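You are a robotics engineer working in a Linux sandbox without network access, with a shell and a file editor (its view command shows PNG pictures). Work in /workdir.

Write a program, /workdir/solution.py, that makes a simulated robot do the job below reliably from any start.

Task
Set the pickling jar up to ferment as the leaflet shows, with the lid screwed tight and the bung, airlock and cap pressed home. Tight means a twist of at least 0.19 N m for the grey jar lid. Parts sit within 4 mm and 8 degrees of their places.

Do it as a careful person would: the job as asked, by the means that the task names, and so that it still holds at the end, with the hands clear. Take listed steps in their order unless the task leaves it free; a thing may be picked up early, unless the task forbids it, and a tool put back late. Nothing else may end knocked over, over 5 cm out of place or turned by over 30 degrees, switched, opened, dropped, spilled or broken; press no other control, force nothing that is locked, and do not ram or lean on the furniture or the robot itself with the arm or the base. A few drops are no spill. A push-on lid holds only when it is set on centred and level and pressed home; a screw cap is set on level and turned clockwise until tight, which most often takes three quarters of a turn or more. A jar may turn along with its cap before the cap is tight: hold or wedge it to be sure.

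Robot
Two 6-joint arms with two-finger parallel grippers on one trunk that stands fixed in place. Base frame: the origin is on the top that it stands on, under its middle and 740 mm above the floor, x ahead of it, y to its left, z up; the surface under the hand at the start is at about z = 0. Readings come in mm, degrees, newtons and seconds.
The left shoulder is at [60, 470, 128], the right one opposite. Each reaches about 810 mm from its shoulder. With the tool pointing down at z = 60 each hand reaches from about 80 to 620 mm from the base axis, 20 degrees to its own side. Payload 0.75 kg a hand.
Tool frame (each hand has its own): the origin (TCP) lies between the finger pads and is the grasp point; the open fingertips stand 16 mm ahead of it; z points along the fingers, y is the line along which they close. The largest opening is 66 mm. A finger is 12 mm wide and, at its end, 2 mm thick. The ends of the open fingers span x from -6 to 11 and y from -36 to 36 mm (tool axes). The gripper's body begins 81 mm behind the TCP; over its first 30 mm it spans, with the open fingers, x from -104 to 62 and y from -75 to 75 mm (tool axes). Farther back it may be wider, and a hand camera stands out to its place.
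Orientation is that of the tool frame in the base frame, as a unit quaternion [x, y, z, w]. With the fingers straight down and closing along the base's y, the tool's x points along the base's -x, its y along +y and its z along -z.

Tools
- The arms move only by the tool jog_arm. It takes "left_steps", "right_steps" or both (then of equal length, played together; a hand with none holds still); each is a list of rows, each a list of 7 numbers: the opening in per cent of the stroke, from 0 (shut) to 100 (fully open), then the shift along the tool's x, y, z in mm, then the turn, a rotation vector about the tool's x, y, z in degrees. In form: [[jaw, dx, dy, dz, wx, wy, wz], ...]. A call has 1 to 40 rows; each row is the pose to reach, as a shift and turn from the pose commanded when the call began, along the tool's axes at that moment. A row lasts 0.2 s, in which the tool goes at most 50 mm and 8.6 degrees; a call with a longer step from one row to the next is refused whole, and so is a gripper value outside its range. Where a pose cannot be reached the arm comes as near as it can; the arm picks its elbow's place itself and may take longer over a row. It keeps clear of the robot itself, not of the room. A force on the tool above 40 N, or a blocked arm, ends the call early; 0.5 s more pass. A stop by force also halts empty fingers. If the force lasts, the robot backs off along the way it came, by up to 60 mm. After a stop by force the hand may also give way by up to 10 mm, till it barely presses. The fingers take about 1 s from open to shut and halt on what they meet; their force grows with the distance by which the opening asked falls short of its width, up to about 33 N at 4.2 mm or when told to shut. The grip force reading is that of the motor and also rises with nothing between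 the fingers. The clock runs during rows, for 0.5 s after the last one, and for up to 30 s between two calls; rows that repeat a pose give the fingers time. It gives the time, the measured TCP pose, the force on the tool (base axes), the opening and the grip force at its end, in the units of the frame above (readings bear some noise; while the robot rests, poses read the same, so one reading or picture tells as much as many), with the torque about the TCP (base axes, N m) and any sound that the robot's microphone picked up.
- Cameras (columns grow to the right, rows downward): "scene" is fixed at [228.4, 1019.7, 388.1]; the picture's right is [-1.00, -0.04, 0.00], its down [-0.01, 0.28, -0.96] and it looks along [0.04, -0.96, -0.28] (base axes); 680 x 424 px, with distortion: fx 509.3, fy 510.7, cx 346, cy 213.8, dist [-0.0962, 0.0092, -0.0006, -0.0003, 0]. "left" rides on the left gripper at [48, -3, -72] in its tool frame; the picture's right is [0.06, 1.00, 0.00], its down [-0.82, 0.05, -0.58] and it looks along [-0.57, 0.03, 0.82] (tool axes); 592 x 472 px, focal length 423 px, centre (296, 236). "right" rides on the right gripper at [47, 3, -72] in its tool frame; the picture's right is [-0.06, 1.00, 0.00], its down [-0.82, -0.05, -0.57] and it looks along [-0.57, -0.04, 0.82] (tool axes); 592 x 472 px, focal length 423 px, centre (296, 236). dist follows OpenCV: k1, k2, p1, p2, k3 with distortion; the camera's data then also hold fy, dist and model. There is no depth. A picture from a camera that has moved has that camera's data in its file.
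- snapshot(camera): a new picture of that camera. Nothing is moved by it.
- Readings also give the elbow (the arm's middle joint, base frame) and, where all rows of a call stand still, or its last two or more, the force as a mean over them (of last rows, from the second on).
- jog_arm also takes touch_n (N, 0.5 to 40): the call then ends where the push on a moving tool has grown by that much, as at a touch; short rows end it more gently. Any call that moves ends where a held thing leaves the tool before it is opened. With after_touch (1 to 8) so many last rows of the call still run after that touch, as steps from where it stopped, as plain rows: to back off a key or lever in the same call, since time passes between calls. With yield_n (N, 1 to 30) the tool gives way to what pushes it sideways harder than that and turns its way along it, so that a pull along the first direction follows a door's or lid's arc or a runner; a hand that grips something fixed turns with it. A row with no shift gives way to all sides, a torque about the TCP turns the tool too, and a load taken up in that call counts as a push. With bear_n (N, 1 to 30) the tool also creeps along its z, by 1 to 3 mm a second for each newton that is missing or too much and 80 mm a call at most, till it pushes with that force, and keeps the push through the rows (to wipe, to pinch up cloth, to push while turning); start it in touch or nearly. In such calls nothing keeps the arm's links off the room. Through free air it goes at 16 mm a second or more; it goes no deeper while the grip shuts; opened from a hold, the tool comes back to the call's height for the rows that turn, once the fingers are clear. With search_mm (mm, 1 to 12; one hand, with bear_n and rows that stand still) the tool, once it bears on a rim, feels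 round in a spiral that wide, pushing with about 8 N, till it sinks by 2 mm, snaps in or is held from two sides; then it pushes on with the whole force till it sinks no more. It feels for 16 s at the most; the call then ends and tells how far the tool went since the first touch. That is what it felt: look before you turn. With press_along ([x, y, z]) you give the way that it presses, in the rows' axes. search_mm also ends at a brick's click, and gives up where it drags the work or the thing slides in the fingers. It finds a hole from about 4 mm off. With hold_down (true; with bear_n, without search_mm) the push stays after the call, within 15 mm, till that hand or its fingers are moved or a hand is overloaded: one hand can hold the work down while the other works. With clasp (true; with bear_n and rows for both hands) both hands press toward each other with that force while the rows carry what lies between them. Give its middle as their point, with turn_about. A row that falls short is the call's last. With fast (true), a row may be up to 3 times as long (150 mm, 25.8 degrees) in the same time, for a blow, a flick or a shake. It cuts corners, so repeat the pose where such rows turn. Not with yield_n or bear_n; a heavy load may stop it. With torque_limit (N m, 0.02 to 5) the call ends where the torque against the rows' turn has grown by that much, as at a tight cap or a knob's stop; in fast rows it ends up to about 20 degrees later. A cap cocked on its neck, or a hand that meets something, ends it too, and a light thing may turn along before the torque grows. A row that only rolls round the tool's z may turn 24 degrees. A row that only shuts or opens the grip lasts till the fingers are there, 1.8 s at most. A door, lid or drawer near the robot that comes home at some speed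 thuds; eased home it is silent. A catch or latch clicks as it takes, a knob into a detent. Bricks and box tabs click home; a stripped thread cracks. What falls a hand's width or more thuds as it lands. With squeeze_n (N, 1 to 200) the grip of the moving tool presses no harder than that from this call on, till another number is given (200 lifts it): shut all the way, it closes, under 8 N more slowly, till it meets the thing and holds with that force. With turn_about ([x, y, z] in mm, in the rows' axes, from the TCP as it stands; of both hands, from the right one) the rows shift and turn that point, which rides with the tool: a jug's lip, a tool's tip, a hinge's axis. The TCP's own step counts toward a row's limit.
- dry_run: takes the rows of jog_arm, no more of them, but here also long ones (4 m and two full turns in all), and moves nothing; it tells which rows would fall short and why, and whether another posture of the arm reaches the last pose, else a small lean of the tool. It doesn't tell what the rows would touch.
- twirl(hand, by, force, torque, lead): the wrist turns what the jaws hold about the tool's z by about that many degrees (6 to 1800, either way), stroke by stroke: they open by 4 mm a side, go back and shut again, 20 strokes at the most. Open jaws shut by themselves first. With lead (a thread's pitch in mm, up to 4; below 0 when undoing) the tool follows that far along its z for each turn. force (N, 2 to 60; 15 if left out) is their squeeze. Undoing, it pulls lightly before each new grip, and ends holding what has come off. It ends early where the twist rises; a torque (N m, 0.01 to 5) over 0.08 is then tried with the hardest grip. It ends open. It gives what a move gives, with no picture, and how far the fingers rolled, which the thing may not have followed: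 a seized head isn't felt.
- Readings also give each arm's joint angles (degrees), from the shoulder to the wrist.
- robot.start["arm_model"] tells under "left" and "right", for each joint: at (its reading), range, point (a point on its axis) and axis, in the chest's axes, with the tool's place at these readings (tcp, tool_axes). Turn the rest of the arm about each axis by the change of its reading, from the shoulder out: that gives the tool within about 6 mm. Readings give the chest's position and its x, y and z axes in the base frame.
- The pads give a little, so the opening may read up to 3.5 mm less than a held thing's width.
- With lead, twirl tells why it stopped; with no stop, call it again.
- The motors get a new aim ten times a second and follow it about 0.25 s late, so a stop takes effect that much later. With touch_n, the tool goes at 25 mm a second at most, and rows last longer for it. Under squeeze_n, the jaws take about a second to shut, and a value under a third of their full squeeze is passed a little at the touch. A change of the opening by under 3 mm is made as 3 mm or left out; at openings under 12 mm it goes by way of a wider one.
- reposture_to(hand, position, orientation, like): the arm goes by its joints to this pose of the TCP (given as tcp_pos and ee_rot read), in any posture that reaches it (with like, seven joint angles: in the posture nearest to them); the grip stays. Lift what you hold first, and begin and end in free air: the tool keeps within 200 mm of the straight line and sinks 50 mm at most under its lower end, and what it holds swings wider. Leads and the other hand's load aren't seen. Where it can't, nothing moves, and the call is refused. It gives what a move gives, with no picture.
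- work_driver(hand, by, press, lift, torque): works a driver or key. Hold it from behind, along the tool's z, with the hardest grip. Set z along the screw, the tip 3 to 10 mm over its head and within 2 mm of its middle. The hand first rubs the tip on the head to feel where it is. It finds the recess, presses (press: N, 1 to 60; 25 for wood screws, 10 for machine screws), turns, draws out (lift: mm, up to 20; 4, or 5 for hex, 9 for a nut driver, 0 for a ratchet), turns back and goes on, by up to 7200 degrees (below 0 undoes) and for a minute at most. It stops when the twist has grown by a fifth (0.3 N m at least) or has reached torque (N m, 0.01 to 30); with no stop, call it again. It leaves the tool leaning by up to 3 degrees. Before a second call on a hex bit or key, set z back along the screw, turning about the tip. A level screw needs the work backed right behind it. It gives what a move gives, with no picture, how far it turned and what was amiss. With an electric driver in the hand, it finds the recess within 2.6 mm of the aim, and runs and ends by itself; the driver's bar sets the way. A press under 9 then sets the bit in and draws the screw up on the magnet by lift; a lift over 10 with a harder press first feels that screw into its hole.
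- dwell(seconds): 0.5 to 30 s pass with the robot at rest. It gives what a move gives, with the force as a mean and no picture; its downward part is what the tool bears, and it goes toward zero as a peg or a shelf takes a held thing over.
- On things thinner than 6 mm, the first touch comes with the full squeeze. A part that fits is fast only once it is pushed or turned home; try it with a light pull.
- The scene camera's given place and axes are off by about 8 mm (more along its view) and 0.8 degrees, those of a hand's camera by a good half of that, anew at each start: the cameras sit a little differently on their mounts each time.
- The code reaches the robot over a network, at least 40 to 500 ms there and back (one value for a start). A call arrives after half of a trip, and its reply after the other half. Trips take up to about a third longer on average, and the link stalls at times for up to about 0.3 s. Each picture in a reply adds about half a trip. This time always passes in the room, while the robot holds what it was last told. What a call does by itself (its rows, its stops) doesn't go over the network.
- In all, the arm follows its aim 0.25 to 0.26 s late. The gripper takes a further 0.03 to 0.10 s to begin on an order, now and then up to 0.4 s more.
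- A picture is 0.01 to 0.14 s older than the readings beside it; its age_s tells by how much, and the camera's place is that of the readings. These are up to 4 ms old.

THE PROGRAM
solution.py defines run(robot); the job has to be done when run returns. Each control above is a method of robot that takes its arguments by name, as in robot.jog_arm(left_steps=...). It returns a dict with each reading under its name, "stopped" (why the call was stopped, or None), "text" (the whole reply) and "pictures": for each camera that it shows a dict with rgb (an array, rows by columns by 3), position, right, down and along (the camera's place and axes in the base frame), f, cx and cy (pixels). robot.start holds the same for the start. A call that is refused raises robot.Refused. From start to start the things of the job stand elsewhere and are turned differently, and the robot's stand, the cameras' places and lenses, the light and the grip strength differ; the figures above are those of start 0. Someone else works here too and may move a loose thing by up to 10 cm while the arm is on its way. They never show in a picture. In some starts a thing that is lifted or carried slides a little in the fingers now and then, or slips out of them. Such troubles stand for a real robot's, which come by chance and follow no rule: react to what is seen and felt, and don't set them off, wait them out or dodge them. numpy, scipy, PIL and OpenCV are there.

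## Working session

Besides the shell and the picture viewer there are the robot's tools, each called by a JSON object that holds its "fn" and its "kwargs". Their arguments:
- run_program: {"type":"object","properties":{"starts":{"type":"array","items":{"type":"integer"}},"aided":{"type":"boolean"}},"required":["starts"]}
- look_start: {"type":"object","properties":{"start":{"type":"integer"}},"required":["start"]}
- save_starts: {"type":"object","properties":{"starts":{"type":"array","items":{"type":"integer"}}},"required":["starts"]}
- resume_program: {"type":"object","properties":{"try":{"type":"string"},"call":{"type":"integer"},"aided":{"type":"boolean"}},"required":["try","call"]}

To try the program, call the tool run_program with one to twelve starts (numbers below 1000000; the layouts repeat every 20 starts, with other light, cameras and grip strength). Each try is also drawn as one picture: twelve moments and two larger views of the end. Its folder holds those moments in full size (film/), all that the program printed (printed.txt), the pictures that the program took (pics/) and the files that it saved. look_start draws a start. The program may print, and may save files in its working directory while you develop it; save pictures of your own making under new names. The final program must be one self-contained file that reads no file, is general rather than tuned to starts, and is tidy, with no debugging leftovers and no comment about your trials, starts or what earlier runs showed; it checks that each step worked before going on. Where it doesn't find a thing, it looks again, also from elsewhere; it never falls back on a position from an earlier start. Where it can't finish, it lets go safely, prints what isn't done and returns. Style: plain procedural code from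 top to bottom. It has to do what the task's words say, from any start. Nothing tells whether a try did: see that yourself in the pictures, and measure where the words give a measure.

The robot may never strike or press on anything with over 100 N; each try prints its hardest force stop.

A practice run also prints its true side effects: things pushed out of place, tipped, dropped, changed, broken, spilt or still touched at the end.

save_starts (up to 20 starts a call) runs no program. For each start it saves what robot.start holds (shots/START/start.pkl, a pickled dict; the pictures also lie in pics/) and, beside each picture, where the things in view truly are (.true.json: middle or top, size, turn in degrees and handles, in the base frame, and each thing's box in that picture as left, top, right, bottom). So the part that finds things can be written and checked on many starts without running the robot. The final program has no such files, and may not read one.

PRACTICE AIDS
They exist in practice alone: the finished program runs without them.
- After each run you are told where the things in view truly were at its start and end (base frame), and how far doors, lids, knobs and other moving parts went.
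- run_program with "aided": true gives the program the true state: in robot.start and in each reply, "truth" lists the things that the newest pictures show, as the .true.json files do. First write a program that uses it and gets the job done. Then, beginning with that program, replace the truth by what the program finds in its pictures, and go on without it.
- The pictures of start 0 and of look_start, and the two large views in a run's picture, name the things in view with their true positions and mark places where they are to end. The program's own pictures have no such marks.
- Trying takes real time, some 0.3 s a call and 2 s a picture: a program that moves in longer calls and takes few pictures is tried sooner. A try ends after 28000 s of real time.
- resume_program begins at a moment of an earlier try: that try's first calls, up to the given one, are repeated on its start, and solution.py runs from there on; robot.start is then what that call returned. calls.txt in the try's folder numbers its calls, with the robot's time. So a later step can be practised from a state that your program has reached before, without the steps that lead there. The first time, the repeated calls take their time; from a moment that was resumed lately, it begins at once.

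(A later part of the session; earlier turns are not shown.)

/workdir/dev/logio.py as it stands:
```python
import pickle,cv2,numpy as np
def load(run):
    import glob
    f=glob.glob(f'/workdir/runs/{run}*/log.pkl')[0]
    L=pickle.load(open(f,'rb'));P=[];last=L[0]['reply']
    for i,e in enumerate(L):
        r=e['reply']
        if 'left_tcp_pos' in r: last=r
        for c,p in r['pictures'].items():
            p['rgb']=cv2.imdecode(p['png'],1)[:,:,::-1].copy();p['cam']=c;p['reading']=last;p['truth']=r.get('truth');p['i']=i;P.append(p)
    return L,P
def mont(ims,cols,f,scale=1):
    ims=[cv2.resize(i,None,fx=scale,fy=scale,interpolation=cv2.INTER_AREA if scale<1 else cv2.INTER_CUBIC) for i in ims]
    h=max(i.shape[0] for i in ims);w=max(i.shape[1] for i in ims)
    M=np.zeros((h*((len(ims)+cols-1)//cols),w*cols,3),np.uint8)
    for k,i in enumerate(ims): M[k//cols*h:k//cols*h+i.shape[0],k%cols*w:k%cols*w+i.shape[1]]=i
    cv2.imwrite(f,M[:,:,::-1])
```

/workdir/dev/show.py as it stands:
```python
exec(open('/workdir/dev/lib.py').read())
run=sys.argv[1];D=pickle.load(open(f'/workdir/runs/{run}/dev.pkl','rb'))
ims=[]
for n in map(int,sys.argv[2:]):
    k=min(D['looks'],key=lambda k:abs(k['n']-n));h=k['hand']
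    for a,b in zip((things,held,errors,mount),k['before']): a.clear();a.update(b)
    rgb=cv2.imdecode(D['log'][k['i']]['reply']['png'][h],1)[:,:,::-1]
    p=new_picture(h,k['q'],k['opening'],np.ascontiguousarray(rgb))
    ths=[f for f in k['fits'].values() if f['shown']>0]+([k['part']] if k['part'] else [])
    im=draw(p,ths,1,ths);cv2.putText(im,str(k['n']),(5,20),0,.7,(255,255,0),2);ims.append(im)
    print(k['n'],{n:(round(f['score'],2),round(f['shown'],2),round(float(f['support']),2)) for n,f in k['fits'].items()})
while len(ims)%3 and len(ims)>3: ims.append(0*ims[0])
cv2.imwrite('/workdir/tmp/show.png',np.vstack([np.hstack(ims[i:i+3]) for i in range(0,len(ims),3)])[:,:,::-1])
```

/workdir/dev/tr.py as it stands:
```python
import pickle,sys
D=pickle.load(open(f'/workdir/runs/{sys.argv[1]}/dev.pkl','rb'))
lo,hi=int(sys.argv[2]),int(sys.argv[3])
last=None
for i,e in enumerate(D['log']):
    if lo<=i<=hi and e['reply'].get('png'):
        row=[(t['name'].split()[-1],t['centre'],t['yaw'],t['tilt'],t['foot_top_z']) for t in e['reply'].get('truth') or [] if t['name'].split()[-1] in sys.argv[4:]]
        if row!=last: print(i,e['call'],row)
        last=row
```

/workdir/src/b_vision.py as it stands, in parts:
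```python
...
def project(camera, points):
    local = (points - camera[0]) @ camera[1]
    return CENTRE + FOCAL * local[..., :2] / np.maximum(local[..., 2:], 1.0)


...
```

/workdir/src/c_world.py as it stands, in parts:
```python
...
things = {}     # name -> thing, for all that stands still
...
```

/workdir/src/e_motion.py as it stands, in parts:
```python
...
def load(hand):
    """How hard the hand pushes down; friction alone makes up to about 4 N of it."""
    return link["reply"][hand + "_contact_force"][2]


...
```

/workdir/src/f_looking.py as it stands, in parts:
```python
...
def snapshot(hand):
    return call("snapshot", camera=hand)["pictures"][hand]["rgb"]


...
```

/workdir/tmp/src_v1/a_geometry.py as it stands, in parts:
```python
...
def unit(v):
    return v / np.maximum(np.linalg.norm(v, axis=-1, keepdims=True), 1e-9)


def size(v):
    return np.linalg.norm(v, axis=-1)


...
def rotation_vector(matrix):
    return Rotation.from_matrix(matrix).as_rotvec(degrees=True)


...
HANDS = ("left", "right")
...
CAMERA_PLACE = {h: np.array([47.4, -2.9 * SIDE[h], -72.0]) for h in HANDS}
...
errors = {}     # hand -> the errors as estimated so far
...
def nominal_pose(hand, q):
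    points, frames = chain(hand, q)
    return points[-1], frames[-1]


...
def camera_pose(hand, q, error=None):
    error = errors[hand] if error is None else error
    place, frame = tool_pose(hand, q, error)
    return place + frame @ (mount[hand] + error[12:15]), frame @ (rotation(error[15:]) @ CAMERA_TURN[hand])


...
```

View /workdir/tmp/show.png

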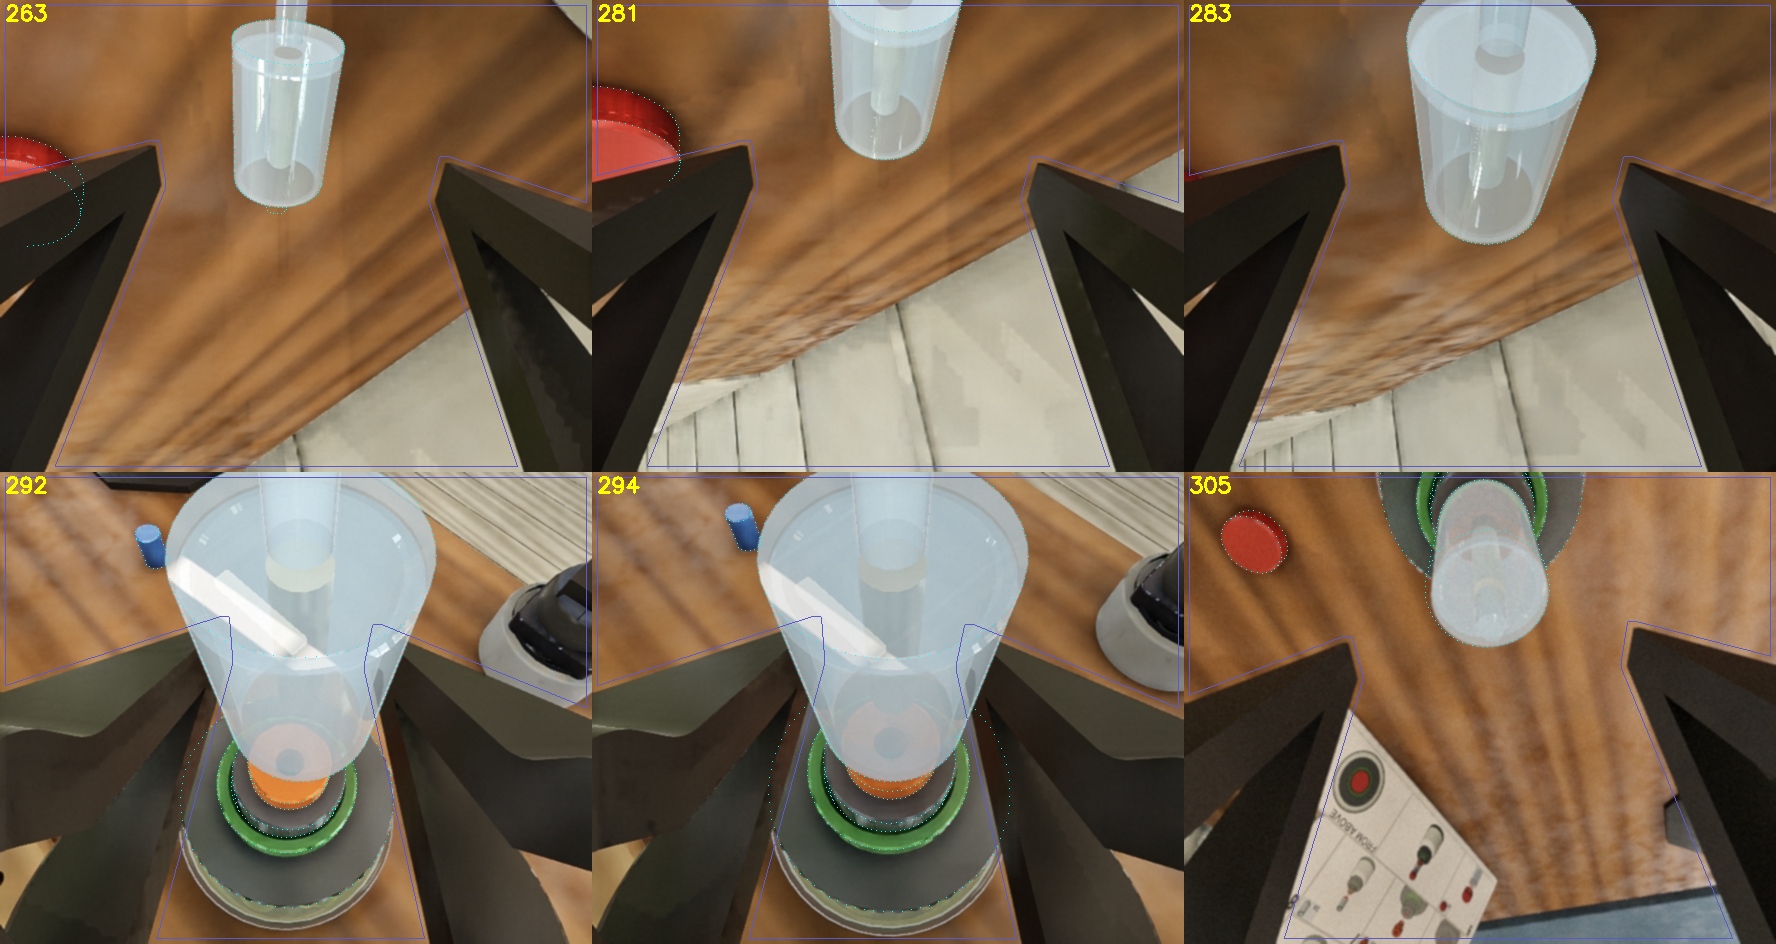

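```bash
cd /workdir; cat > tmp/a.py <<'E'
exec(open('/workdir/dev/lib.py').read())
D=pickle.load(open('runs/013_start46/dev.pkl','rb'))
for k in D['looks']:
    if 184<=k['n']<=275:
        print(k['n'],k['hand'],k['q'])
print(D['errors'])
for i,e in enumerate(D['log']):
    if 196<=i<=230 and e['call']=='jog_arm': r=e['reply'];print(i,r['right_joint angles'],r['right_contact_force'],r['right_ft_torque'],r['right_opening'])
E
python3 tmp/a.py; for s in 40 42 47 54; do grep " turn [0-9]" runs/013_start$s/notes.txt | awk '{printf "%s:%s ", $4,$6} END {print ""}'; done
```

```text
184 right [34.31 40.7  37.83 -1.91 73.57  6.41]
186 right [34.05 41.59 41.52 -1.32 69.99  6.65]
187 left [ 11.52 -31.8  106.6  -28.31  92.91  65.62]
198 right [ 24.83  52.79  16.63  28.39  90.57 -48.88]
200 right [ 24.28  28.9   61.86  19.    69.35 -37.11]
202 right [ 44.23  30.97  55.77 -20.31  75.38  48.75]
264 right [ 41.35  42.06  36.17 -18.3   83.67  49.66]
266 right [ 20.64  37.41  48.09  24.78  80.68 -53.22]
268 right [ 44.2   31.94  57.03 -20.41  74.14  49.33]
270 right [ 35.72  21.47  51.23   1.1  110.9   -7.08]
272 right [ 16.79  24.75  47.91  10.61 105.24 -68.79]
275 left [-46.69  17.12  69.43  -9.3   72.45  11.  ]
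{'left': array([-0.76, -0.5 ,  0.02,  4.87,  1.6 ,  1.82,  0.17,  0.65, -0.28,  1.18, -0.69, -3.5 , -1.38,  0.24,  0.16,  0.11,  0.41,  0.03]), 'right': array([ 1.3 ,  0.76, -0.05, -1.01, -2.75, -0.7 , -0.11, -0.15, -0.02, -1.18,  0.68,  1.86,  0.62, -0.22,  1.29, -0.3 , -0.14,  0.03])}
196 [34.1, 40.8, 0.0, 38.0, -2.1, 77.2, 6.9] [-0.6, -0.5, -4.3] [0.02, -0.15, -0.04] 61.8
197 [24.8, 52.8, 0.0, 16.6, 28.4, 90.6, -48.9] [5.1, 3.1, 1.4] [-0.08, 0.09, 0.07] 65.8
199 [24.3, 28.9, 0.0, 61.9, 19.0, 69.3, -37.1] [7.1, 4.7, 0.8] [-0.01, 0.11, 0.03] 65.8
201 [44.2, 30.9, 0.0, 55.8, -20.3, 75.4, 48.7] [-7.4, -8.7, -3.7] [0.08, -0.03, 0.08] 65.8
203 [24.9, 53.8, 0.0, 16.0, 28.3, 91.0, -48.2] [2.9, 1.3, 1.1] [-0.07, 0.11, 0.06] 65.8
204 [24.8, 49.2, 0.0, 31.7, 29.1, 80.8, -53.8] [-3.5, -2.0, -1.0] [-0.1, 0.09, 0.06] 65.8
205 [25.0, 49.0, 0.0, 32.3, 29.1, 80.2, -54.3] [2.7, 1.6, 1.7] [-0.03, 0.14, 0.08] 65.8
206 [24.9, 49.5, 0.0, 31.2, 28.7, 80.5, -53.7] [-7.0, -3.0, 0.2] [0.27, -0.25, -0.16] 41.8
207 [27.3, 40.1, 0.0, 48.4, 20.8, 66.2, -39.7] [17.3, 11.0, 16.0] [0.21, 0.52, 0.06] 41.8
208 [30.2, 36.2, 0.0, 55.6, 11.1, 57.9, -19.9] [18.2, 8.9, 16.1] [-0.07, 0.1, 0.06] 41.8
209 [33.6, 34.8, 0.0, 58.1, -1.5, 55.3, 4.0] [14.6, 5.1, 15.3] [-0.2, -0.39, 0.04] 41.8
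210 [34.5, 35.3, 0.0, 57.1, -4.6, 56.7, 11.6] [4.2, -1.9, 16.6] [-0.12, -0.47, 0.1] 41.8
211 [35.5, 36.1, 0.0, 55.6, -8.2, 58.4, 19.1] [4.5, -2.8, 17.6] [-0.04, -0.65, 0.11] 41.8
212 [36.3, 36.3, 0.0, 55.2, -10.9, 59.3, 25.6] [4.7, -3.3, 18.4] [-0.15, -0.55, 0.1] 41.8
213 [37.1, 37.4, 0.0, 53.1, -13.1, 62.1, 32.2] [7.3, -3.0, 20.8] [-0.31, -0.37, 0.13] 42.0
214 [37.9, 38.8, 0.0, 50.3, -15.3, 65.3, 38.3] [4.3, -6.0, 21.0] [-0.32, -0.39, 0.13] 42.0
215 [38.9, 40.8, 0.0, 46.6, -17.2, 68.9, 43.7] [4.5, -5.4, 20.8] [-0.41, -0.3, 0.12] 42.2
216 [39.9, 43.1, 0.0, 42.1, -18.5, 72.9, 48.4] [1.7, -5.9, 21.0] [-0.38, -0.24, 0.12] 42.2
217 [40.6, 46.1, 0.0, 36.5, -19.5, 77.6, 53.1] [2.1, -7.2, 20.3] [-0.14, -0.28, 0.17] 42.5
218 [40.7, 46.8, 0.0, 35.5, -19.9, 77.8, 52.7] [7.0, 6.2, 9.3] [-0.37, 0.3, -0.08] 42.5
219 [41.0, 47.0, 0.0, 35.1, -19.5, 78.0, 52.7] [-3.4, -1.3, 4.2] [-0.04, -0.16, 0.07] 65.5
220 [24.9, 50.3, 0.0, 30.2, 28.8, 81.5, -53.2] [-10.7, -5.2, -2.4] [0.04, -0.08, -0.1] 66.0
221 [24.8, 50.1, 0.0, 31.2, 29.2, 80.9, -54.1] [3.3, 2.4, 0.8] [-0.06, 0.03, 0.07] 66.0
222 [24.7, 50.4, 0.0, 30.3, 29.5, 81.8, -54.2] [-7.6, -2.7, -3.4] [0.12, -0.09, -0.09] 66.0
223 [24.7, 50.7, 0.0, 28.7, 29.4, 82.4, -54.1] [-11.2, -4.4, -3.5] [0.1, -0.09, -0.06] 66.0
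224 [24.7, 50.4, 0.0, 29.9, 29.4, 82.2, -54.4] [-4.3, -1.4, -0.8] [0.02, -0.11, -0.07] 66.0
225 [24.7, 50.4, 0.0, 29.9, 29.4, 82.2, -54.4] [-3.7, -0.9, -0.7] [-0.01, 0.03, 0.02] 66.0
226 [25.0, 50.6, 0.0, 29.1, 29.7, 83.0, -54.6] [-12.6, -4.4, -0.4] [0.08, -0.22, -0.04] 41.8
227 [27.2, 45.3, 0.0, 38.2, 23.3, 76.8, -49.8] [9.7, 13.0, 23.2] [0.36, 0.55, 0.13] 42.0
228 [29.2, 38.2, 0.0, 51.9, 18.3, 63.9, -34.1] [0.8, 5.4, 17.1] [0.01, 0.27, 0.17] 41.8
229 [32.3, 35.1, 0.0, 57.4, 8.1, 57.4, -12.5] [-0.4, 3.2, 17.3] [-0.18, 0.08, 0.13] 41.8
230 [35.7, 34.8, 0.0, 58.2, -4.1, 56.4, 11.8] [-6.2, -1.1, 18.8] [0.03, -0.35, 0.1] 41.8
16:0.19 21:0.15 26:0.11 42:0.13 47:0.11 63:0.16 68:0.16 73:0.16 78:0.12 94:0.15 99:0.1 115:0.05 131:0.05 147:0.08 163:0.06 179:0.03 195:0.08 211:0.09 227:0.09 243:0.05 259:0.07 275:0.07 291:0.11 307:0.14 312:0.1 328:0.16 333:0.12 336.0:0.14 341.0:0.05 357.0:0.14 362.0:0.12 378.0:0.11 394.0:0.14 399.0:0.14 404.0:0.1 420.0:0.14 425.0:0.12 441.0:0.12 457.0:0.13 462.0:0.06 478.0:0.04 494.0:0.06 510.0:0.05 526.0:0.06 542.0:0.15 547.0:0.24 552.0:0.26 557.0:0.26 562.0:0.33 567.0:0.33 572.0:0.46 
16:0.1 32:0.13 48:0.11 64:0.15 69:0.08 85:0.11 101:0.07 117:0.13 133:0.06 149:0.07 165:0.09 181:0.08 197:0.08 213:0.08 229:0.1 245:0.08 261:0.1 277:0.08 293:0.1 309:0.1 325:0.13 336.0:0.08 352.0:0.12 368.0:0.14 373.0:0.11 389.0:0.1 405.0:0.08 421.0:0.08 437.0:0.15 442.0:0.09 458.0:0.11 474.0:0.08 490.0:0.11 506.0:0.09 522.0:0.16 527.0:0.25 532.0:0.25 537.0:0.3 542.0:0.33 547.0:0.31 552.0:0.36 557.0:0.63 
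16:0.08 32:0.13 37:0.03 53:0.09 69:0.09 85:0.11 101:0.09 117:0.11 133:0.14 138:0.11 154:0.05 170:0.08 186:0.1 202:0.14 207:0.08 223:0.11 239:0.12 255:0.11 271:0.12 287:0.07 303:0.12 319:0.09 335:0.1 336.0:0.05 352.0:0.08 368.0:0.08 384.0:0.14 389.0:0.09 405.0:0.09 421.0:0.11 437.0:0.08 453.0:0.1 469.0:0.14 474.0:0.06 490.0:0.08 506.0:0.09 522.0:0.19 527.0:0.2 532.0:0.29 537.0:0.24 542.0:0.27 547.0:0.3 552.0:0.31 557.0:0.37 562.0:0.73 
16:0.04 32:0.07 48:0.1 64:0.06 80:0.03 96:0.1 112:0.1 128:0.08 144:0.05 160:0.07 176:0.09 192:0.09 208:0.09 224:0.12 240:0.08 256:0.09 272:0.08 288:0.07 304:0.12 320:0.06 336:0.1 352:0.08 368:0.03 384:0.06 400:0.08 416:0.1 432:0.06 448:0.06 464:0.1 480:0.08 496:0.07 512:0.12 528:0.19 533:0.21 538:0.3 543:0.3 548:0.37 553:0.56 
```

```bash
cd /workdir; python3 dev/show.py 013_start46 186 198 200 264 268 270; python3 dev/tr.py 013_start46 184 272 lid; grep -n "19[0-9]\b" runs/013_start46/calls.txt | cut -c1-200 | head -12
```

```text
186 {'plate': (0.6, 0.0, 0.0), 'first weight': (0.6, 0.0, 0.0), 'second weight': (0.6, 0.0, 0.0)}
198 {'lid': (0.6, np.float64(0.5), 0.34)}
200 {'jar': (0.37, 0.0, 0.0), 'plate': (0.6, np.float64(0.3), 0.28), 'first weight': (0.6, 0.0, 0.0), 'second weight': (0.6, 0.0, 0.0), 'lid': (0.6, np.float64(0.95), 0.29)}
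264 {'jar': (0.0, 0.0, 0.0), 'plate': (0.6, 0.0, 0.0), 'first weight': (0.6, 0.0, 0.0), 'second weight': (0.6, 0.0, 0.0), 'lid': (0.6, np.float64(0.8), 0.3)}
268 {'jar': (0.26, 0.0, 0.0), 'plate': (0.6, 0.0, 0.0), 'first weight': (0.6, 0.0, 0.0), 'second weight': (0.6, 0.0, 0.0), 'lid': (0.6, np.float64(0.95), 0.28)}
270 {'jar': (0.63, np.float64(1.0), 1.0), 'collar': (0.0, 0.0, 0.0), 'float': (0.92, np.float64(1.0), 0.94), 'cap': (0.93, np.float64(0.47), 0.92)}
184 snapshot [('lid', [582.0, -114.0, 186.0], 34.0, 1, [160.0, 213.0])]
186 snapshot [('lid', [585.0, -113.0, 158.0], 34.0, 0, [132.0, 183.0])]
187 snapshot [('lid', [585.0, -113.0, 157.0], 34.0, 0, [132.0, 182.0])]
198 snapshot [('lid', [584.0, -114.0, 141.0], 36.0, 0, [116.0, 166.0])]
264 snapshot [('lid', [576.0, -104.0, 139.0], -171.0, 0, [114.0, 164.0])]
112:112 191.6 s jog_arm
113:113 191.7 s snapshot
114:114 195.9 s jog_arm
115:115 195.9 s snapshot
116:116 196.2 s snapshot
117:117 198.8 s jog_arm
118:118 198.8 s snapshot
190:190 301.5 s jog_arm
191:191 302.3 s jog_arm
192:192 303.9 s jog_arm
193:193 305.1 s jog_arm
194:194 306.1 s jog_arm
```

View /workdir/tmp/show.png

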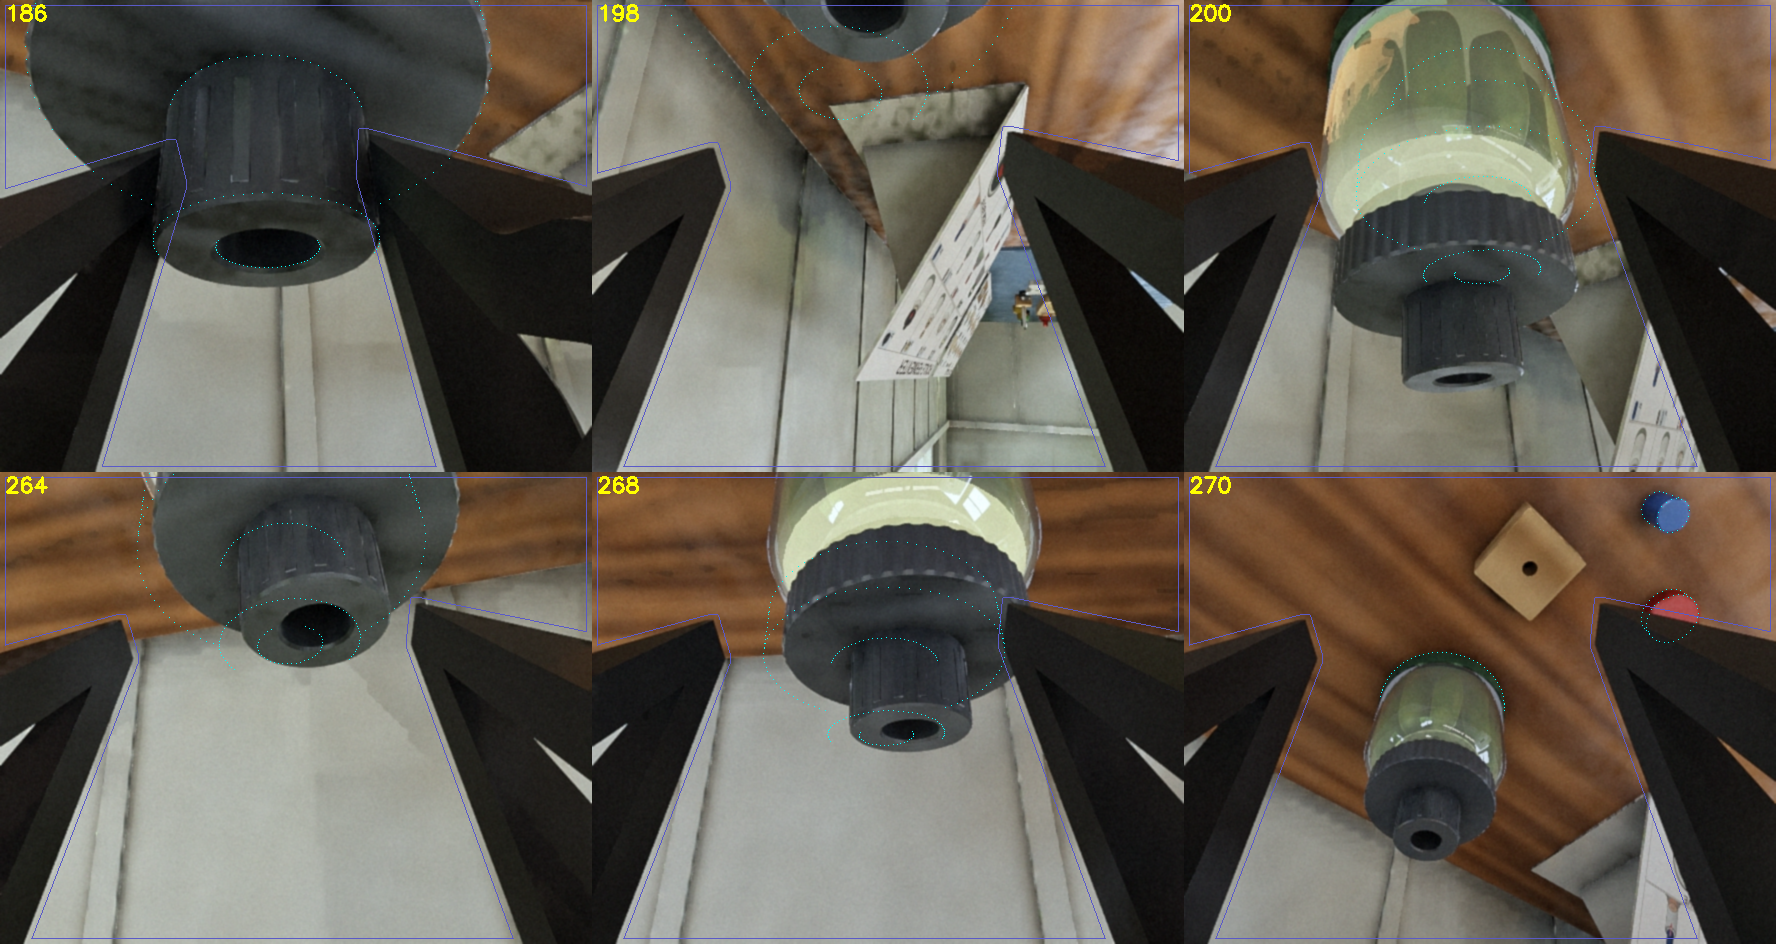

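```bash
cd /workdir; ls runs/013_start46/pics | sed -n '1,6p;95,125p' | tr '\n' ' '; cat runs/013_start46/pics/$(ls runs/013_start46/pics | grep json | grep -v true| sed -n 30p); cat > tmp/a.py <<'E'
exec(open('/workdir/dev/lib.py').read())
D=pickle.load(open('runs/013_start46/dev.pkl','rb'))
print({k:v for k,v in D['log'][198]['reply'].items() if k not in('png','truth')})
for i in (197,199,201): print(np.array(D['log'][i]['args']['right_steps'])[-5:], len(D['log'][i]['args']['right_steps']),D['log'][i]['reply']['clock'])
E
python3 tmp/a.py
```

```text
000_left.json 000_left.png 000_right.json 000_right.png 000_scene.json 000_scene.png 180_right.json 180_right.png 182_right.json 182_right.png 195_right.json 195_right.png 198_right.json 198_right.png 200_right.json 200_right.png 202_right.json 202_right.png 203_left.json 203_left.png 207_right.json 207_right.png 209_right.json 209_right.png 215_right.json 215_right.png 218_right.json 218_right.png 219_left.json 219_left.png 230_right.json 230_right.png 233_right.json 233_right.png 235_right.json 235_right.png 301_right.json {"position": [454.4, 270.8, 115.6], "right": [0.9923, -0.1239, -0.0034], "down": [-0.0931, -0.7636, 0.6389], "along": [-0.0818, -0.6337, -0.7692], "f": 423.1, "cx": 296.0, "cy": 236.0, "age_s": 0.034}{'stopped': None, 'taken': ''}
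[[100.    11.57   2.18 -16.01 -25.93  -5.4  -43.1 ]
 [100.     5.6    1.92 -11.48 -26.9   -6.36 -44.76]
 [100.    -0.14   0.53  -2.81 -26.68  -6.18 -44.55]
 [100.    -2.72  -0.12   5.6  -26.63  -6.15 -44.55]
 [100.    -2.8   -0.49   9.82 -26.58  -6.13 -44.56]] 14 312.9
[[100.    16.07  -2.46  -8.21   4.19   2.02   8.93]
 [100.    25.04   0.57 -13.53   5.95   2.81  11.91]
 [100.    36.04   5.51 -18.69   7.73   3.6   14.69]
 [100.    48.94  12.34 -23.65   9.52   4.39  17.29]
 [100.    56.08  16.45 -26.03  10.42   4.78  18.51]] 7 315.1
[[100.    -7.38  45.06  31.39  20.04   7.85  36.53]
 [100.   -11.53  50.49  30.02  23.4    6.4   41.27]
 [100.   -16.11  55.96  28.08  26.63   4.43  45.94]
 [100.   -21.09  61.54  25.61  29.67   1.96  50.51]
 [100.   -23.72  64.38  24.18  31.1    0.54  52.76]] 12 318.4
```

```bash
cd /workdir; cat > tmp/a.py <<'E'
exec(open('/workdir/dev/lib.py').read())
for run in sys.argv[1:]:
  D=pickle.load(open(f'runs/{run}/dev.pkl','rb'))
  J={}
  for f in sorted(glob.glob(f'runs/{run}/pics/*_[lr]*.json')):
    if 'true' not in f: J[f]=json.load(open(f))
  out=[]
  for k in D['looks']:
    h=k['hand'];p,F=nominal_pose(h,k['q']);c=p+F@CAMERA_PLACE[h]
    f=min((f for f in J if h in f),key=lambda f:size(np.array(J[f]['position'])-c))
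    d=np.array(J[f]['position'])-c
    if 195<k['n']<204 and run.endswith('46'): print(k['n'],f,d@F,J[f]['age_s'])
E
python3 tmp/a.py 013_start46; ls runs/013_start46/pics | grep png | tr '\n' ' '; sed -n '196,203p' runs/013_start46/calls.txt
```

```text
198 runs/013_start46/pics/230_right.json [-0.14 -0.04 -1.18] 0.019
200 runs/013_start46/pics/233_right.json [1.96 0.18 1.69] 0.036
202 runs/013_start46/pics/235_right.json [-0.06 -0.77  0.27] 0.047
000_left.png 000_right.png 000_scene.png 006_left.png 007_right.png 009_left.png 010_right.png 013_left.png 014_right.png 017_left.png 018_right.png 020_left.png 021_right.png 024_left.png 025_right.png 031_left.png 033_left.png 039_left.png 051_right.png 053_right.png 054_left.png 057_right.png 059_right.png 069_right.png 071_right.png 072_left.png 085_right.png 089_right.png 093_left.png 095_left.png 104_left.png 113_right.png 115_right.png 122_right.png 124_right.png 127_right.png 137_right.png 139_right.png 140_left.png 142_right.png 144_right.png 154_right.png 157_right.png 168_right.png 170_right.png 172_right.png 174_right.png 180_right.png 182_right.png 195_right.png 198_right.png 200_right.png 202_right.png 203_left.png 207_right.png 209_right.png 215_right.png 218_right.png 219_left.png 230_right.png 233_right.png 235_right.png 301_right.png 303_right.png 305_right.png 307_right.png 309_right.png 313_left.png 315_left.png 317_left.png 319_left.png 321_left.png 323_left.png 326_left.png 330_right.png 332_right.png 334_right.png 336_right.png 339_right.png 341_right.png 344_left.png 347_left.png 350_left.png 352_left.png 354_left.png 356_left.png 360_right.png 364_right.png 366_right.png 368_right.png 370_right.png 372_right.png 374_right.png 376_right.png 380_right.png 383_left.png 385_left.png 387_left.png 389_left.png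 391_left.png 393_left.png 398_right.png 400_right.png 402_right.png 404_right.png 406_right.png 408_right.png 412_left.png 415_left.png 417_left.png 419_left.png 421_left.png 423_left.png 427_right.png 431_right.png 433_right.png 435_right.png 438_left.png 440_left.png 442_left.png 444_left.png 446_left.png 448_left.png 451_left.png 455_right.png 457_right.png 459_right.png 461_right.png 463_right.png 465_right.png 470_left.png 473_left.png 475_left.png 477_left.png 479_left.png 481_left.png 485_right.png 489_right.png 491_right.png 493_right.png 496_left.png 498_left.png 500_left.png 502_left.png 504_left.png 506_left.png 508_left.png 513_right.png 515_right.png 517_right.png 519_right.png 521_right.png 523_right.png 527_left.png 530_left.png 533_left.png 535_left.png 537_left.png 539_left.png 543_right.png 546_right.png 548_right.png 550_right.png 552_right.png 554_right.png 557_right.png 559_right.png 562_right.png 565_left.png 567_left.png 569_left.png 571_left.png 573_left.png 575_left.png 580_right.png 582_right.png 584_right.png 586_right.png 588_right.png 590_right.png 593_left.png 596_left.png 598_left.png 600_left.png 602_left.png 604_left.png 609_right.png 612_right.png 614_right.png 616_right.png 619_left.png 621_left.png 623_left.png 625_left.png 627_left.png 629_left.png 631_left.png 636_right.png 638_right.png 640_right.png 642_right.png 644_right.png 646_right.png 650_left.png 653_left.png 655_left.png 657_left.png 659_left.png 661_left.png 666_right.png 669_right.png 671_right.png 673_right.png 675_right.png 677_right.png 679_right.png 681_right.png 684_right.png 687_left.png 689_left.png 692_left.png 694_left.png 696_left.png 698_left.png 702_right.png 704_right.png 706_right.png 708_right.png 710_right.png 712_right.png 716_left.png 719_left.png 721_left.png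 724_left.png 726_left.png 728_left.png 732_right.png 735_right.png 737_right.png 739_right.png 741_right.png 743_right.png 745_right.png 747_right.png 750_right.png 754_left.png 756_left.png 758_left.png 760_left.png 762_left.png 764_left.png 768_right.png 770_right.png 772_right.png 774_right.png 776_right.png 778_right.png 782_left.png 785_left.png 787_left.png 790_left.png 792_left.png 794_left.png 798_right.png 801_right.png 803_right.png 805_right.png 807_right.png 809_right.png 811_right.png 813_right.png 816_right.png 819_left.png 821_left.png 823_left.png 826_left.png 828_left.png 830_left.png 834_right.png 836_right.png 838_right.png 840_right.png 842_right.png 844_right.png 848_left.png 851_left.png 853_left.png 855_left.png 857_left.png 859_left.png 864_right.png 867_right.png 869_right.png 871_right.png 873_right.png 875_right.png 196 309.0 s jog_arm
197 312.9 s jog_arm
198 313.0 s snapshot
199 315.1 s jog_arm
200 315.2 s snapshot
201 318.4 s jog_arm
202 318.5 s snapshot
203 323.3 s jog_arm
```

```bash
cd /workdir; cat > tmp/a.py <<'E'
exec(open('/workdir/dev/lib.py').read())
D=pickle.load(open('runs/013_start46/dev.pkl','rb'))
for n,f in ((198,230),(200,233),(202,235)):
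    k=[k for k in D['looks'] if k['n']==n][0]
    for a,b in zip((things,held,errors,mount),k['before']): a.clear();a.update(b)
    j=json.load(open(f'runs/013_start46/pics/{f}_right.json'))
    F=np.array([j['right'],j['down'],j['along']]).T
    cam=camera_pose('right',k['q'])
    print(n,k['q'],'mine',cam[0],'rep',j['position'],rotation_vector(F.T@cam[1]))
    print('   lid px mine',project(cam,things['lid']['at']),'rep',project((np.array(j['position']),F),things['lid']['at']))
    print('   ',[(t['name'],t.get('box')) for t in D['log'][k['i']]['reply']['truth']])
    print(errors['right'])
E
python3 tmp/a.py
```

```text
198 [ 24.83  52.79  16.63  28.39  90.57 -48.88] mine [ 558.39 -188.5   234.86] rep [562.9, -203.8, 236.3] [-0.82 -0.28 -1.95]
   lid px mine [248.79  20.96] rep [271.17  62.08]
    [('pickling jar', None), ('white press plate', None), ('stoneware weight', None), ('stoneware weight', None), ('green batch collar', None), ('blue float', None), ('grey jar lid', None), ('orange rubber bung', None), ('clear airlock', None), ('red airlock cap', None), ('leaflet', None)]
[ 1.22  0.47  0.17 -1.03 -2.68 -0.69 -0.03 -0.28  0.03 -1.02  0.63  0.19  0.66 -0.27  1.   -0.32 -0.15  0.03]
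200 [ 24.28  28.9   61.86  19.    69.35 -37.11] mine [ 509.33 -231.45  222.87] rep [510.4, -246.7, 220.6] [-1.76  0.08 -2.55]
   lid px mine [294.31 218.7 ] rep [317.27 248.19]
    [('pickling jar', None), ('white press plate', None), ('stoneware weight', None), ('stoneware weight', None), ('green batch collar', None), ('blue float', None), ('grey jar lid', None), ('orange rubber bung', None), ('clear airlock', None), ('red airlock cap', None), ('leaflet', None)]
[ 1.22  0.47  0.17 -1.03 -2.68 -0.69 -0.03 -0.28  0.03 -1.02  0.63  0.19  0.66 -0.27  1.   -0.32 -0.15  0.03]
202 [ 44.23  30.97  55.77 -20.31  75.38  48.75] mine [436.77 -99.73 236.67] rep [437.6, -117.6, 236.0] [-2.26  2.97 -0.39]
   lid px mine [292.79 184.45] rep [357.45 198.65]
    [('pickling jar', None), ('white press plate', None), ('stoneware weight', None), ('stoneware weight', None), ('green batch collar', None), ('blue float', None), ('grey jar lid', None), ('orange rubber bung', None), ('clear airlock', None), ('red airlock cap', None), ('leaflet', None)]
[ 1.22  0.47  0.17 -1.03 -2.68 -0.69 -0.03 -0.28  0.03 -1.02  0.63  0.19  0.66 -0.27  1.   -0.32 -0.15  0.03]
```

```bash
cd /workdir; cat > solution.py <<'E'
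import numpy as np, cv2
def run(robot):
    ims=[]
    for k in range(4):
        p=robot.snapshot(camera="right")["pictures"]["right"]
        print(p["position"],p["along"],p.get("age_s"))
        ims.append(p["rgb"])
        r=robot.dwell(seconds=0.5)
        print(r["right_joint angles"],r["right_tcp_pos"],r["right_contact_force"])
    cv2.imwrite("exp.png",np.hstack(ims)[:,:,::-1])
E
```

```text
(no output)
```

{"fn": "resume_program", "kwargs": {"try": "013_start46", "call": 199, "aided": true}}

```text
start 46: the program ran to its end; ended at 320 s after 8 calls; force stops 0; side effects: none; picture: runs/014_start46/film.png
truly, at the start (base frame, mm): pickling jar middle [584.0, -114.0, 63.0], turned -121.0 degrees; white press plate middle [218.0, 232.0, 18.0], turned -155.0 degrees; stoneware weight middle [493.0, 86.0, 8.0], turned 7.0 degrees; stoneware weight middle [450.0, 222.0, 8.0], turned -130.0 degrees; green batch collar middle [349.0, 125.0, 8.0], turned -56.0 degrees; blue float middle [329.0, -92.0, 17.0], turned 94.0 degrees; grey jar lid middle [154.0, -117.0, 25.0], turned -161.0 degrees; orange rubber bung middle [275.0, -167.0, 12.0], turned 49.0 degrees; clear airlock middle [244.0, 85.0, 18.0], turned -33.0 degrees; red airlock cap middle [375.0, -16.0, 8.0], turned 42.0 degrees; leaflet middle [611.0, 357.0, 133.0], turned -90.0 degrees
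truly, at the end (base frame, mm): pickling jar middle [584.0, -114.0, 63.0], turned -121.0 degrees; white press plate middle [584.0, -114.0, 106.0], turned 113.0 degrees; stoneware weight middle [585.0, -113.0, 115.0], turned -8.0 degrees; stoneware weight middle [585.0, -112.0, 100.0], turned 109.0 degrees; green batch collar middle [349.0, 125.0, 8.0], turned -56.0 degrees; blue float middle [329.0, -92.0, 17.0], turned 94.0 degrees; grey jar lid middle [584.0, -114.0, 141.0], turned 36.0 degrees; orange rubber bung middle [275.0, -167.0, 12.0], turned 49.0 degrees; clear airlock middle [244.0, 85.0, 18.0], turned -33.0 degrees; red airlock cap middle [375.0, -16.0, 8.0], turned 42.0 degrees; leaflet middle [611.0, 357.0, 133.0], turned -90.0 degrees
[ 510.3 -246.6  221. ] [ 0.4599  0.7509 -0.474 ] 0.026
[24.3, 28.8, 0.0, 62.3, 18.9, 69.2, -37.1] [549.2, -182.5, 178.5] [-1.2, -0.3, -2.0]
[ 510.3 -246.8  221.4] [ 0.4611  0.751  -0.4727] 0.02
[24.3, 28.8, 0.0, 62.2, 18.9, 69.2, -37.0] [549.5, -182.6, 179.3] [-0.5, -0.1, -4.0]
[ 510.8 -246.8  222.3] [ 0.462   0.7514 -0.4711] 0.028
[24.3, 28.7, 0.0, 62.1, 18.9, 69.2, -37.0] [549.7, -182.4, 180.1] [0.6, 0.1, -2.8]
[ 510.9 -246.8  223.1] [ 0.463   0.7519 -0.4694] 0.036
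[24.3, 28.7, 0.0, 62.1, 18.9, 69.2, -37.0] [550.1, -182.6, 180.9] [1.3, 0.2, -2.1]
```

View /workdir/runs/014_start46/exp.png

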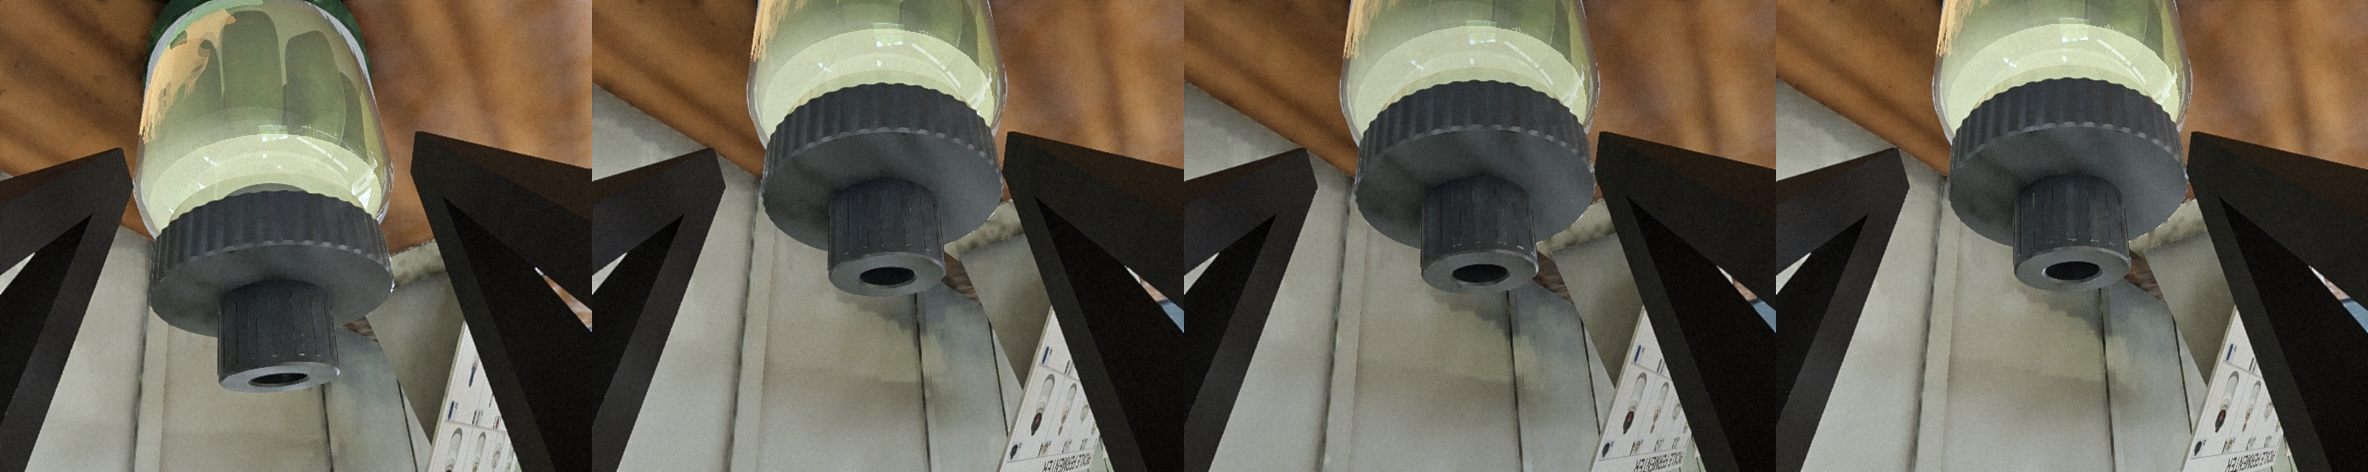

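```bash
cd /workdir; cat > tmp/a.py <<'E'
exec(open('/workdir/dev/lib.py').read())
for run in sys.argv[1:]:
  D=pickle.load(open(f'runs/{run}/dev.pkl','rb'))
  files=sorted(f for f in glob.glob(f'runs/{run}/pics/*_[lr]*.json') if 'true' not in f and '/000_' not in f)
  snaps=[i for i,e in enumerate(D['log']) if e['call']=='snapshot']
  J={i:json.load(open(f)) for i,f in zip(snaps,files)}
  rows=[]
  for k in D['looks']:
    h=k['hand'];p,F=nominal_pose(h,k['q']);j=J[k['i']]
    d=(np.array(j['position'])-p)@F
    fits=[(f['support'],size(np.cross(f['at']-k['before'][0][n]['at'],unit(f['at']-np.array(j['position']))))) for n,f in k['fits'].items() if f['shown']>.3 and n in k['before'][0] and size(f['at']-np.array(j['position']))<220]
    rows.append((h,d,k['n'],j['age_s'],max(fits) if fits else None))
  for h in HANDS:
    m=np.median([r[1] for r in rows if r[0]==h],0);e=np.array([size(r[1]-m) for r in rows if r[0]==h])
    print(run,h,m,np.percentile(e,[50,75,90,100]))
    for r in rows:
        if r[0]==h and r[4] and r[2]<400 and (size(r[1]-m)>1.2 or r[4][0]<.6): print('   ',r[2],r[1]-m,r[3],np.array(r[4]))
E
python3 tmp/a.py 013_start46 013_start54 013_start42 013_start47 013_start40
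```

```text
013_start46 left [ 47.94  -3.15 -71.82] [0.78 1.05 1.25 1.59]
    25 [-0.85 -0.69  0.72] 0.03 [0.92 2.27]
013_start46 right [ 47.73   2.66 -71.87] [0.54 0.72 0.91 2.29]
    198 [-0.47  0.21 -1.31] 0.019 [0.34 0.24]
    200 [1.63 0.42 1.56] 0.036 [0.29 0.31]
    264 [-0.97 -0.65 -1.39] 0.043 [0.3  0.25]
    266 [ 0.09  0.25 -0.05] 0.033 [0.33 0.21]
    268 [-0.42 -0.61  0.05] 0.049 [0.28 0.43]
013_start54 left [ 46.93  -2.64 -71.6 ] [0.57 0.87 1.13 1.46]
    122 [1.11 0.05 0.95] 0.051 [0.83 1.18]
013_start54 right [ 47.32   2.52 -71.49] [0.67 0.95 1.15 1.46]
    254 [-0.52  1.23  0.59] 0.046 [0.99 1.21]
013_start42 left [  6.96  -1.73 -78.14] [ 94.8  176.98 362.56 710.09]
    30 [43.62 -0.61  7.59] 0.077 [0.9  2.82]
    32 [43.14 -0.69  7.06] 0.089 [0.87 1.46]
    51 [42.88 -0.48  6.25] 0.096 [0.97 0.31]
    53 [40.64 -1.36  7.38] 0.091 [0.94 2.  ]
    55 [41.   -0.29  7.45] 0.106 [0.97 1.12]
    69 [41.61 -0.19  6.78] 0.106 [0.78 2.69]
    71 [40.62  0.26  7.18] 0.093 [0.97 1.03]
    73 [40.85 -0.54  7.77] 0.108 [0.97 0.84]
    79 [42.24  0.12  7.64] 0.079 [0.8  0.11]
    88 [47.45  0.9  55.95] 0.108 [0.97 0.44]
    90 [-141.82   28.65   -7.35] 0.08 [0.97 0.51]
    97 [ 38.77   0.19 -32.54] 0.109 [0.86 0.59]
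    181 [-51.99  39.78  13.42] 0.093 [0.79 0.71]
    185 [ 38.49   2.63 -29.26] 0.084 [0.98 0.64]
    195 [ 41.4   -1.76 -19.4 ] 0.103 [0.94 0.66]
    205 [46.62 -1.84 43.11] 0.079 [0.85 0.37]
    218 [-353.52 -206.83  288.64] 0.077 [1.   9.15]
    282 [-33.73 -48.83  49.87] 0.08 [0.97 1.72]
    294 [45.75  5.06 17.67] 0.082 [0.97 0.69]
    298 [ 39.91   1.06 -37.85] 0.107 [0.84 0.52]
    316 [ 86.54 144.93 188.51] 0.094 [0.95 1.58]
    318 [-38.7  -68.97   1.96] 0.098 [0.94 1.36]
    324 [ 43.91  -1.54 -15.78] 0.094 [0.89 0.22]
    333 [ -55.93 -162.77  292.03] 0.082 [0.97 2.49]
    335 [59.06 -1.19  0.41] 0.107 [0.95 0.47]
    359 [36.83  2.33  6.61] 0.098 [1.   0.28]
    363 [ 36.67  -1.91 -38.92] 0.096 [0.92 0.62]
    372 [ 170.3  -134.    201.62] 0.101 [0.92 0.53]
    374 [ 33.    -1.33 -12.63] 0.084 [0.97 0.09]
    384 [56.03 -0.44 30.7 ] 0.096 [0.44 0.59]
    386 [ -6.66  46.77 -16.11] 0.102 [0.22 1.63]
    388 [-19.1  -96.93  48.17] 0.077 [0.17 2.3 ]
    390 [-86.11  31.01  25.34] 0.089 [0.25 1.02]
013_start42 right [ -7.95 -12.14 -82.49] [139.73 201.38 331.28 786.69]
    93 [-531.04 -105.5   393.44] 0.105 [0.96 8.79]
    106 [-416.91   34.6   326.5 ] 0.102 [ 0.94 15.87]
    217 [ -49.02 -141.58   65.11] 0.082 [0.93 0.46]
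    222 [ 57.83  13.56 -27.62] 0.08 [1.   0.59]
    228 [  89.5  -121.64  131.62] 0.106 [0.9  0.92]
    230 [42.71 14.26 -3.62] 0.104 [0.87 0.17]
    237 [57.1  14.33  7.97] 0.078 [0.88 0.25]
    239 [58.05 17.09  9.34] 0.089 [0.88 0.12]
    246 [54.48 12.78  9.42] 0.108 [0.91 0.15]
    248 [55.24 16.87  7.2 ] 0.079 [0.41 0.66]
    258 [160.52 -31.01 196.45] 0.084 [0.82 0.28]
    260 [-87.92 -98.69  55.88] 0.108 [0.86 0.27]
    265 [ 58.49  16.86 -33.13] 0.107 [0.96 0.71]
    272 [51.79 14.   -5.1 ] 0.077 [0.83 0.51]
013_start47 left [ 47.98  -2.27 -71.9 ] [0.89 1.29 1.68 2.19]
    30 [ 1.13 -0.67 -0.05] 0.017 [0.85 1.66]
    56 [-0.8  0.9  0.1] 0.045 [0.99 0.36]
    260 [-0.18  1.36 -0.14] 0.027 [0.95 1.27]
    267 [-0.98 -1.03 -0.31] 0.033 [1.   0.41]
    276 [-1.17 -1.28 -0.41] 0.032 [1.   0.24]
    292 [-0.97 -0.67 -0.6 ] 0.026 [0.93 0.59]
013_start47 right [ 47.49   3.28 -72.04] [0.64 0.87 1.09 1.62]
    305 [0.52 0.   0.56] 0.024 [0.58 0.33]
    321 [ 0.89 -0.06  0.  ] 0.031 [0.43 0.54]
013_start40 left [ 48.23  -2.28 -71.99] [0.38 0.58 0.82 0.92]
    66 [0.25 0.02 0.24] 0.031 [0.55 0.79]
013_start40 right [ 47.5    3.02 -72.2 ] [0.75 0.94 1.15 1.29]
    106 [0.78 0.13 0.96] 0.036 [0.86 0.94]
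```

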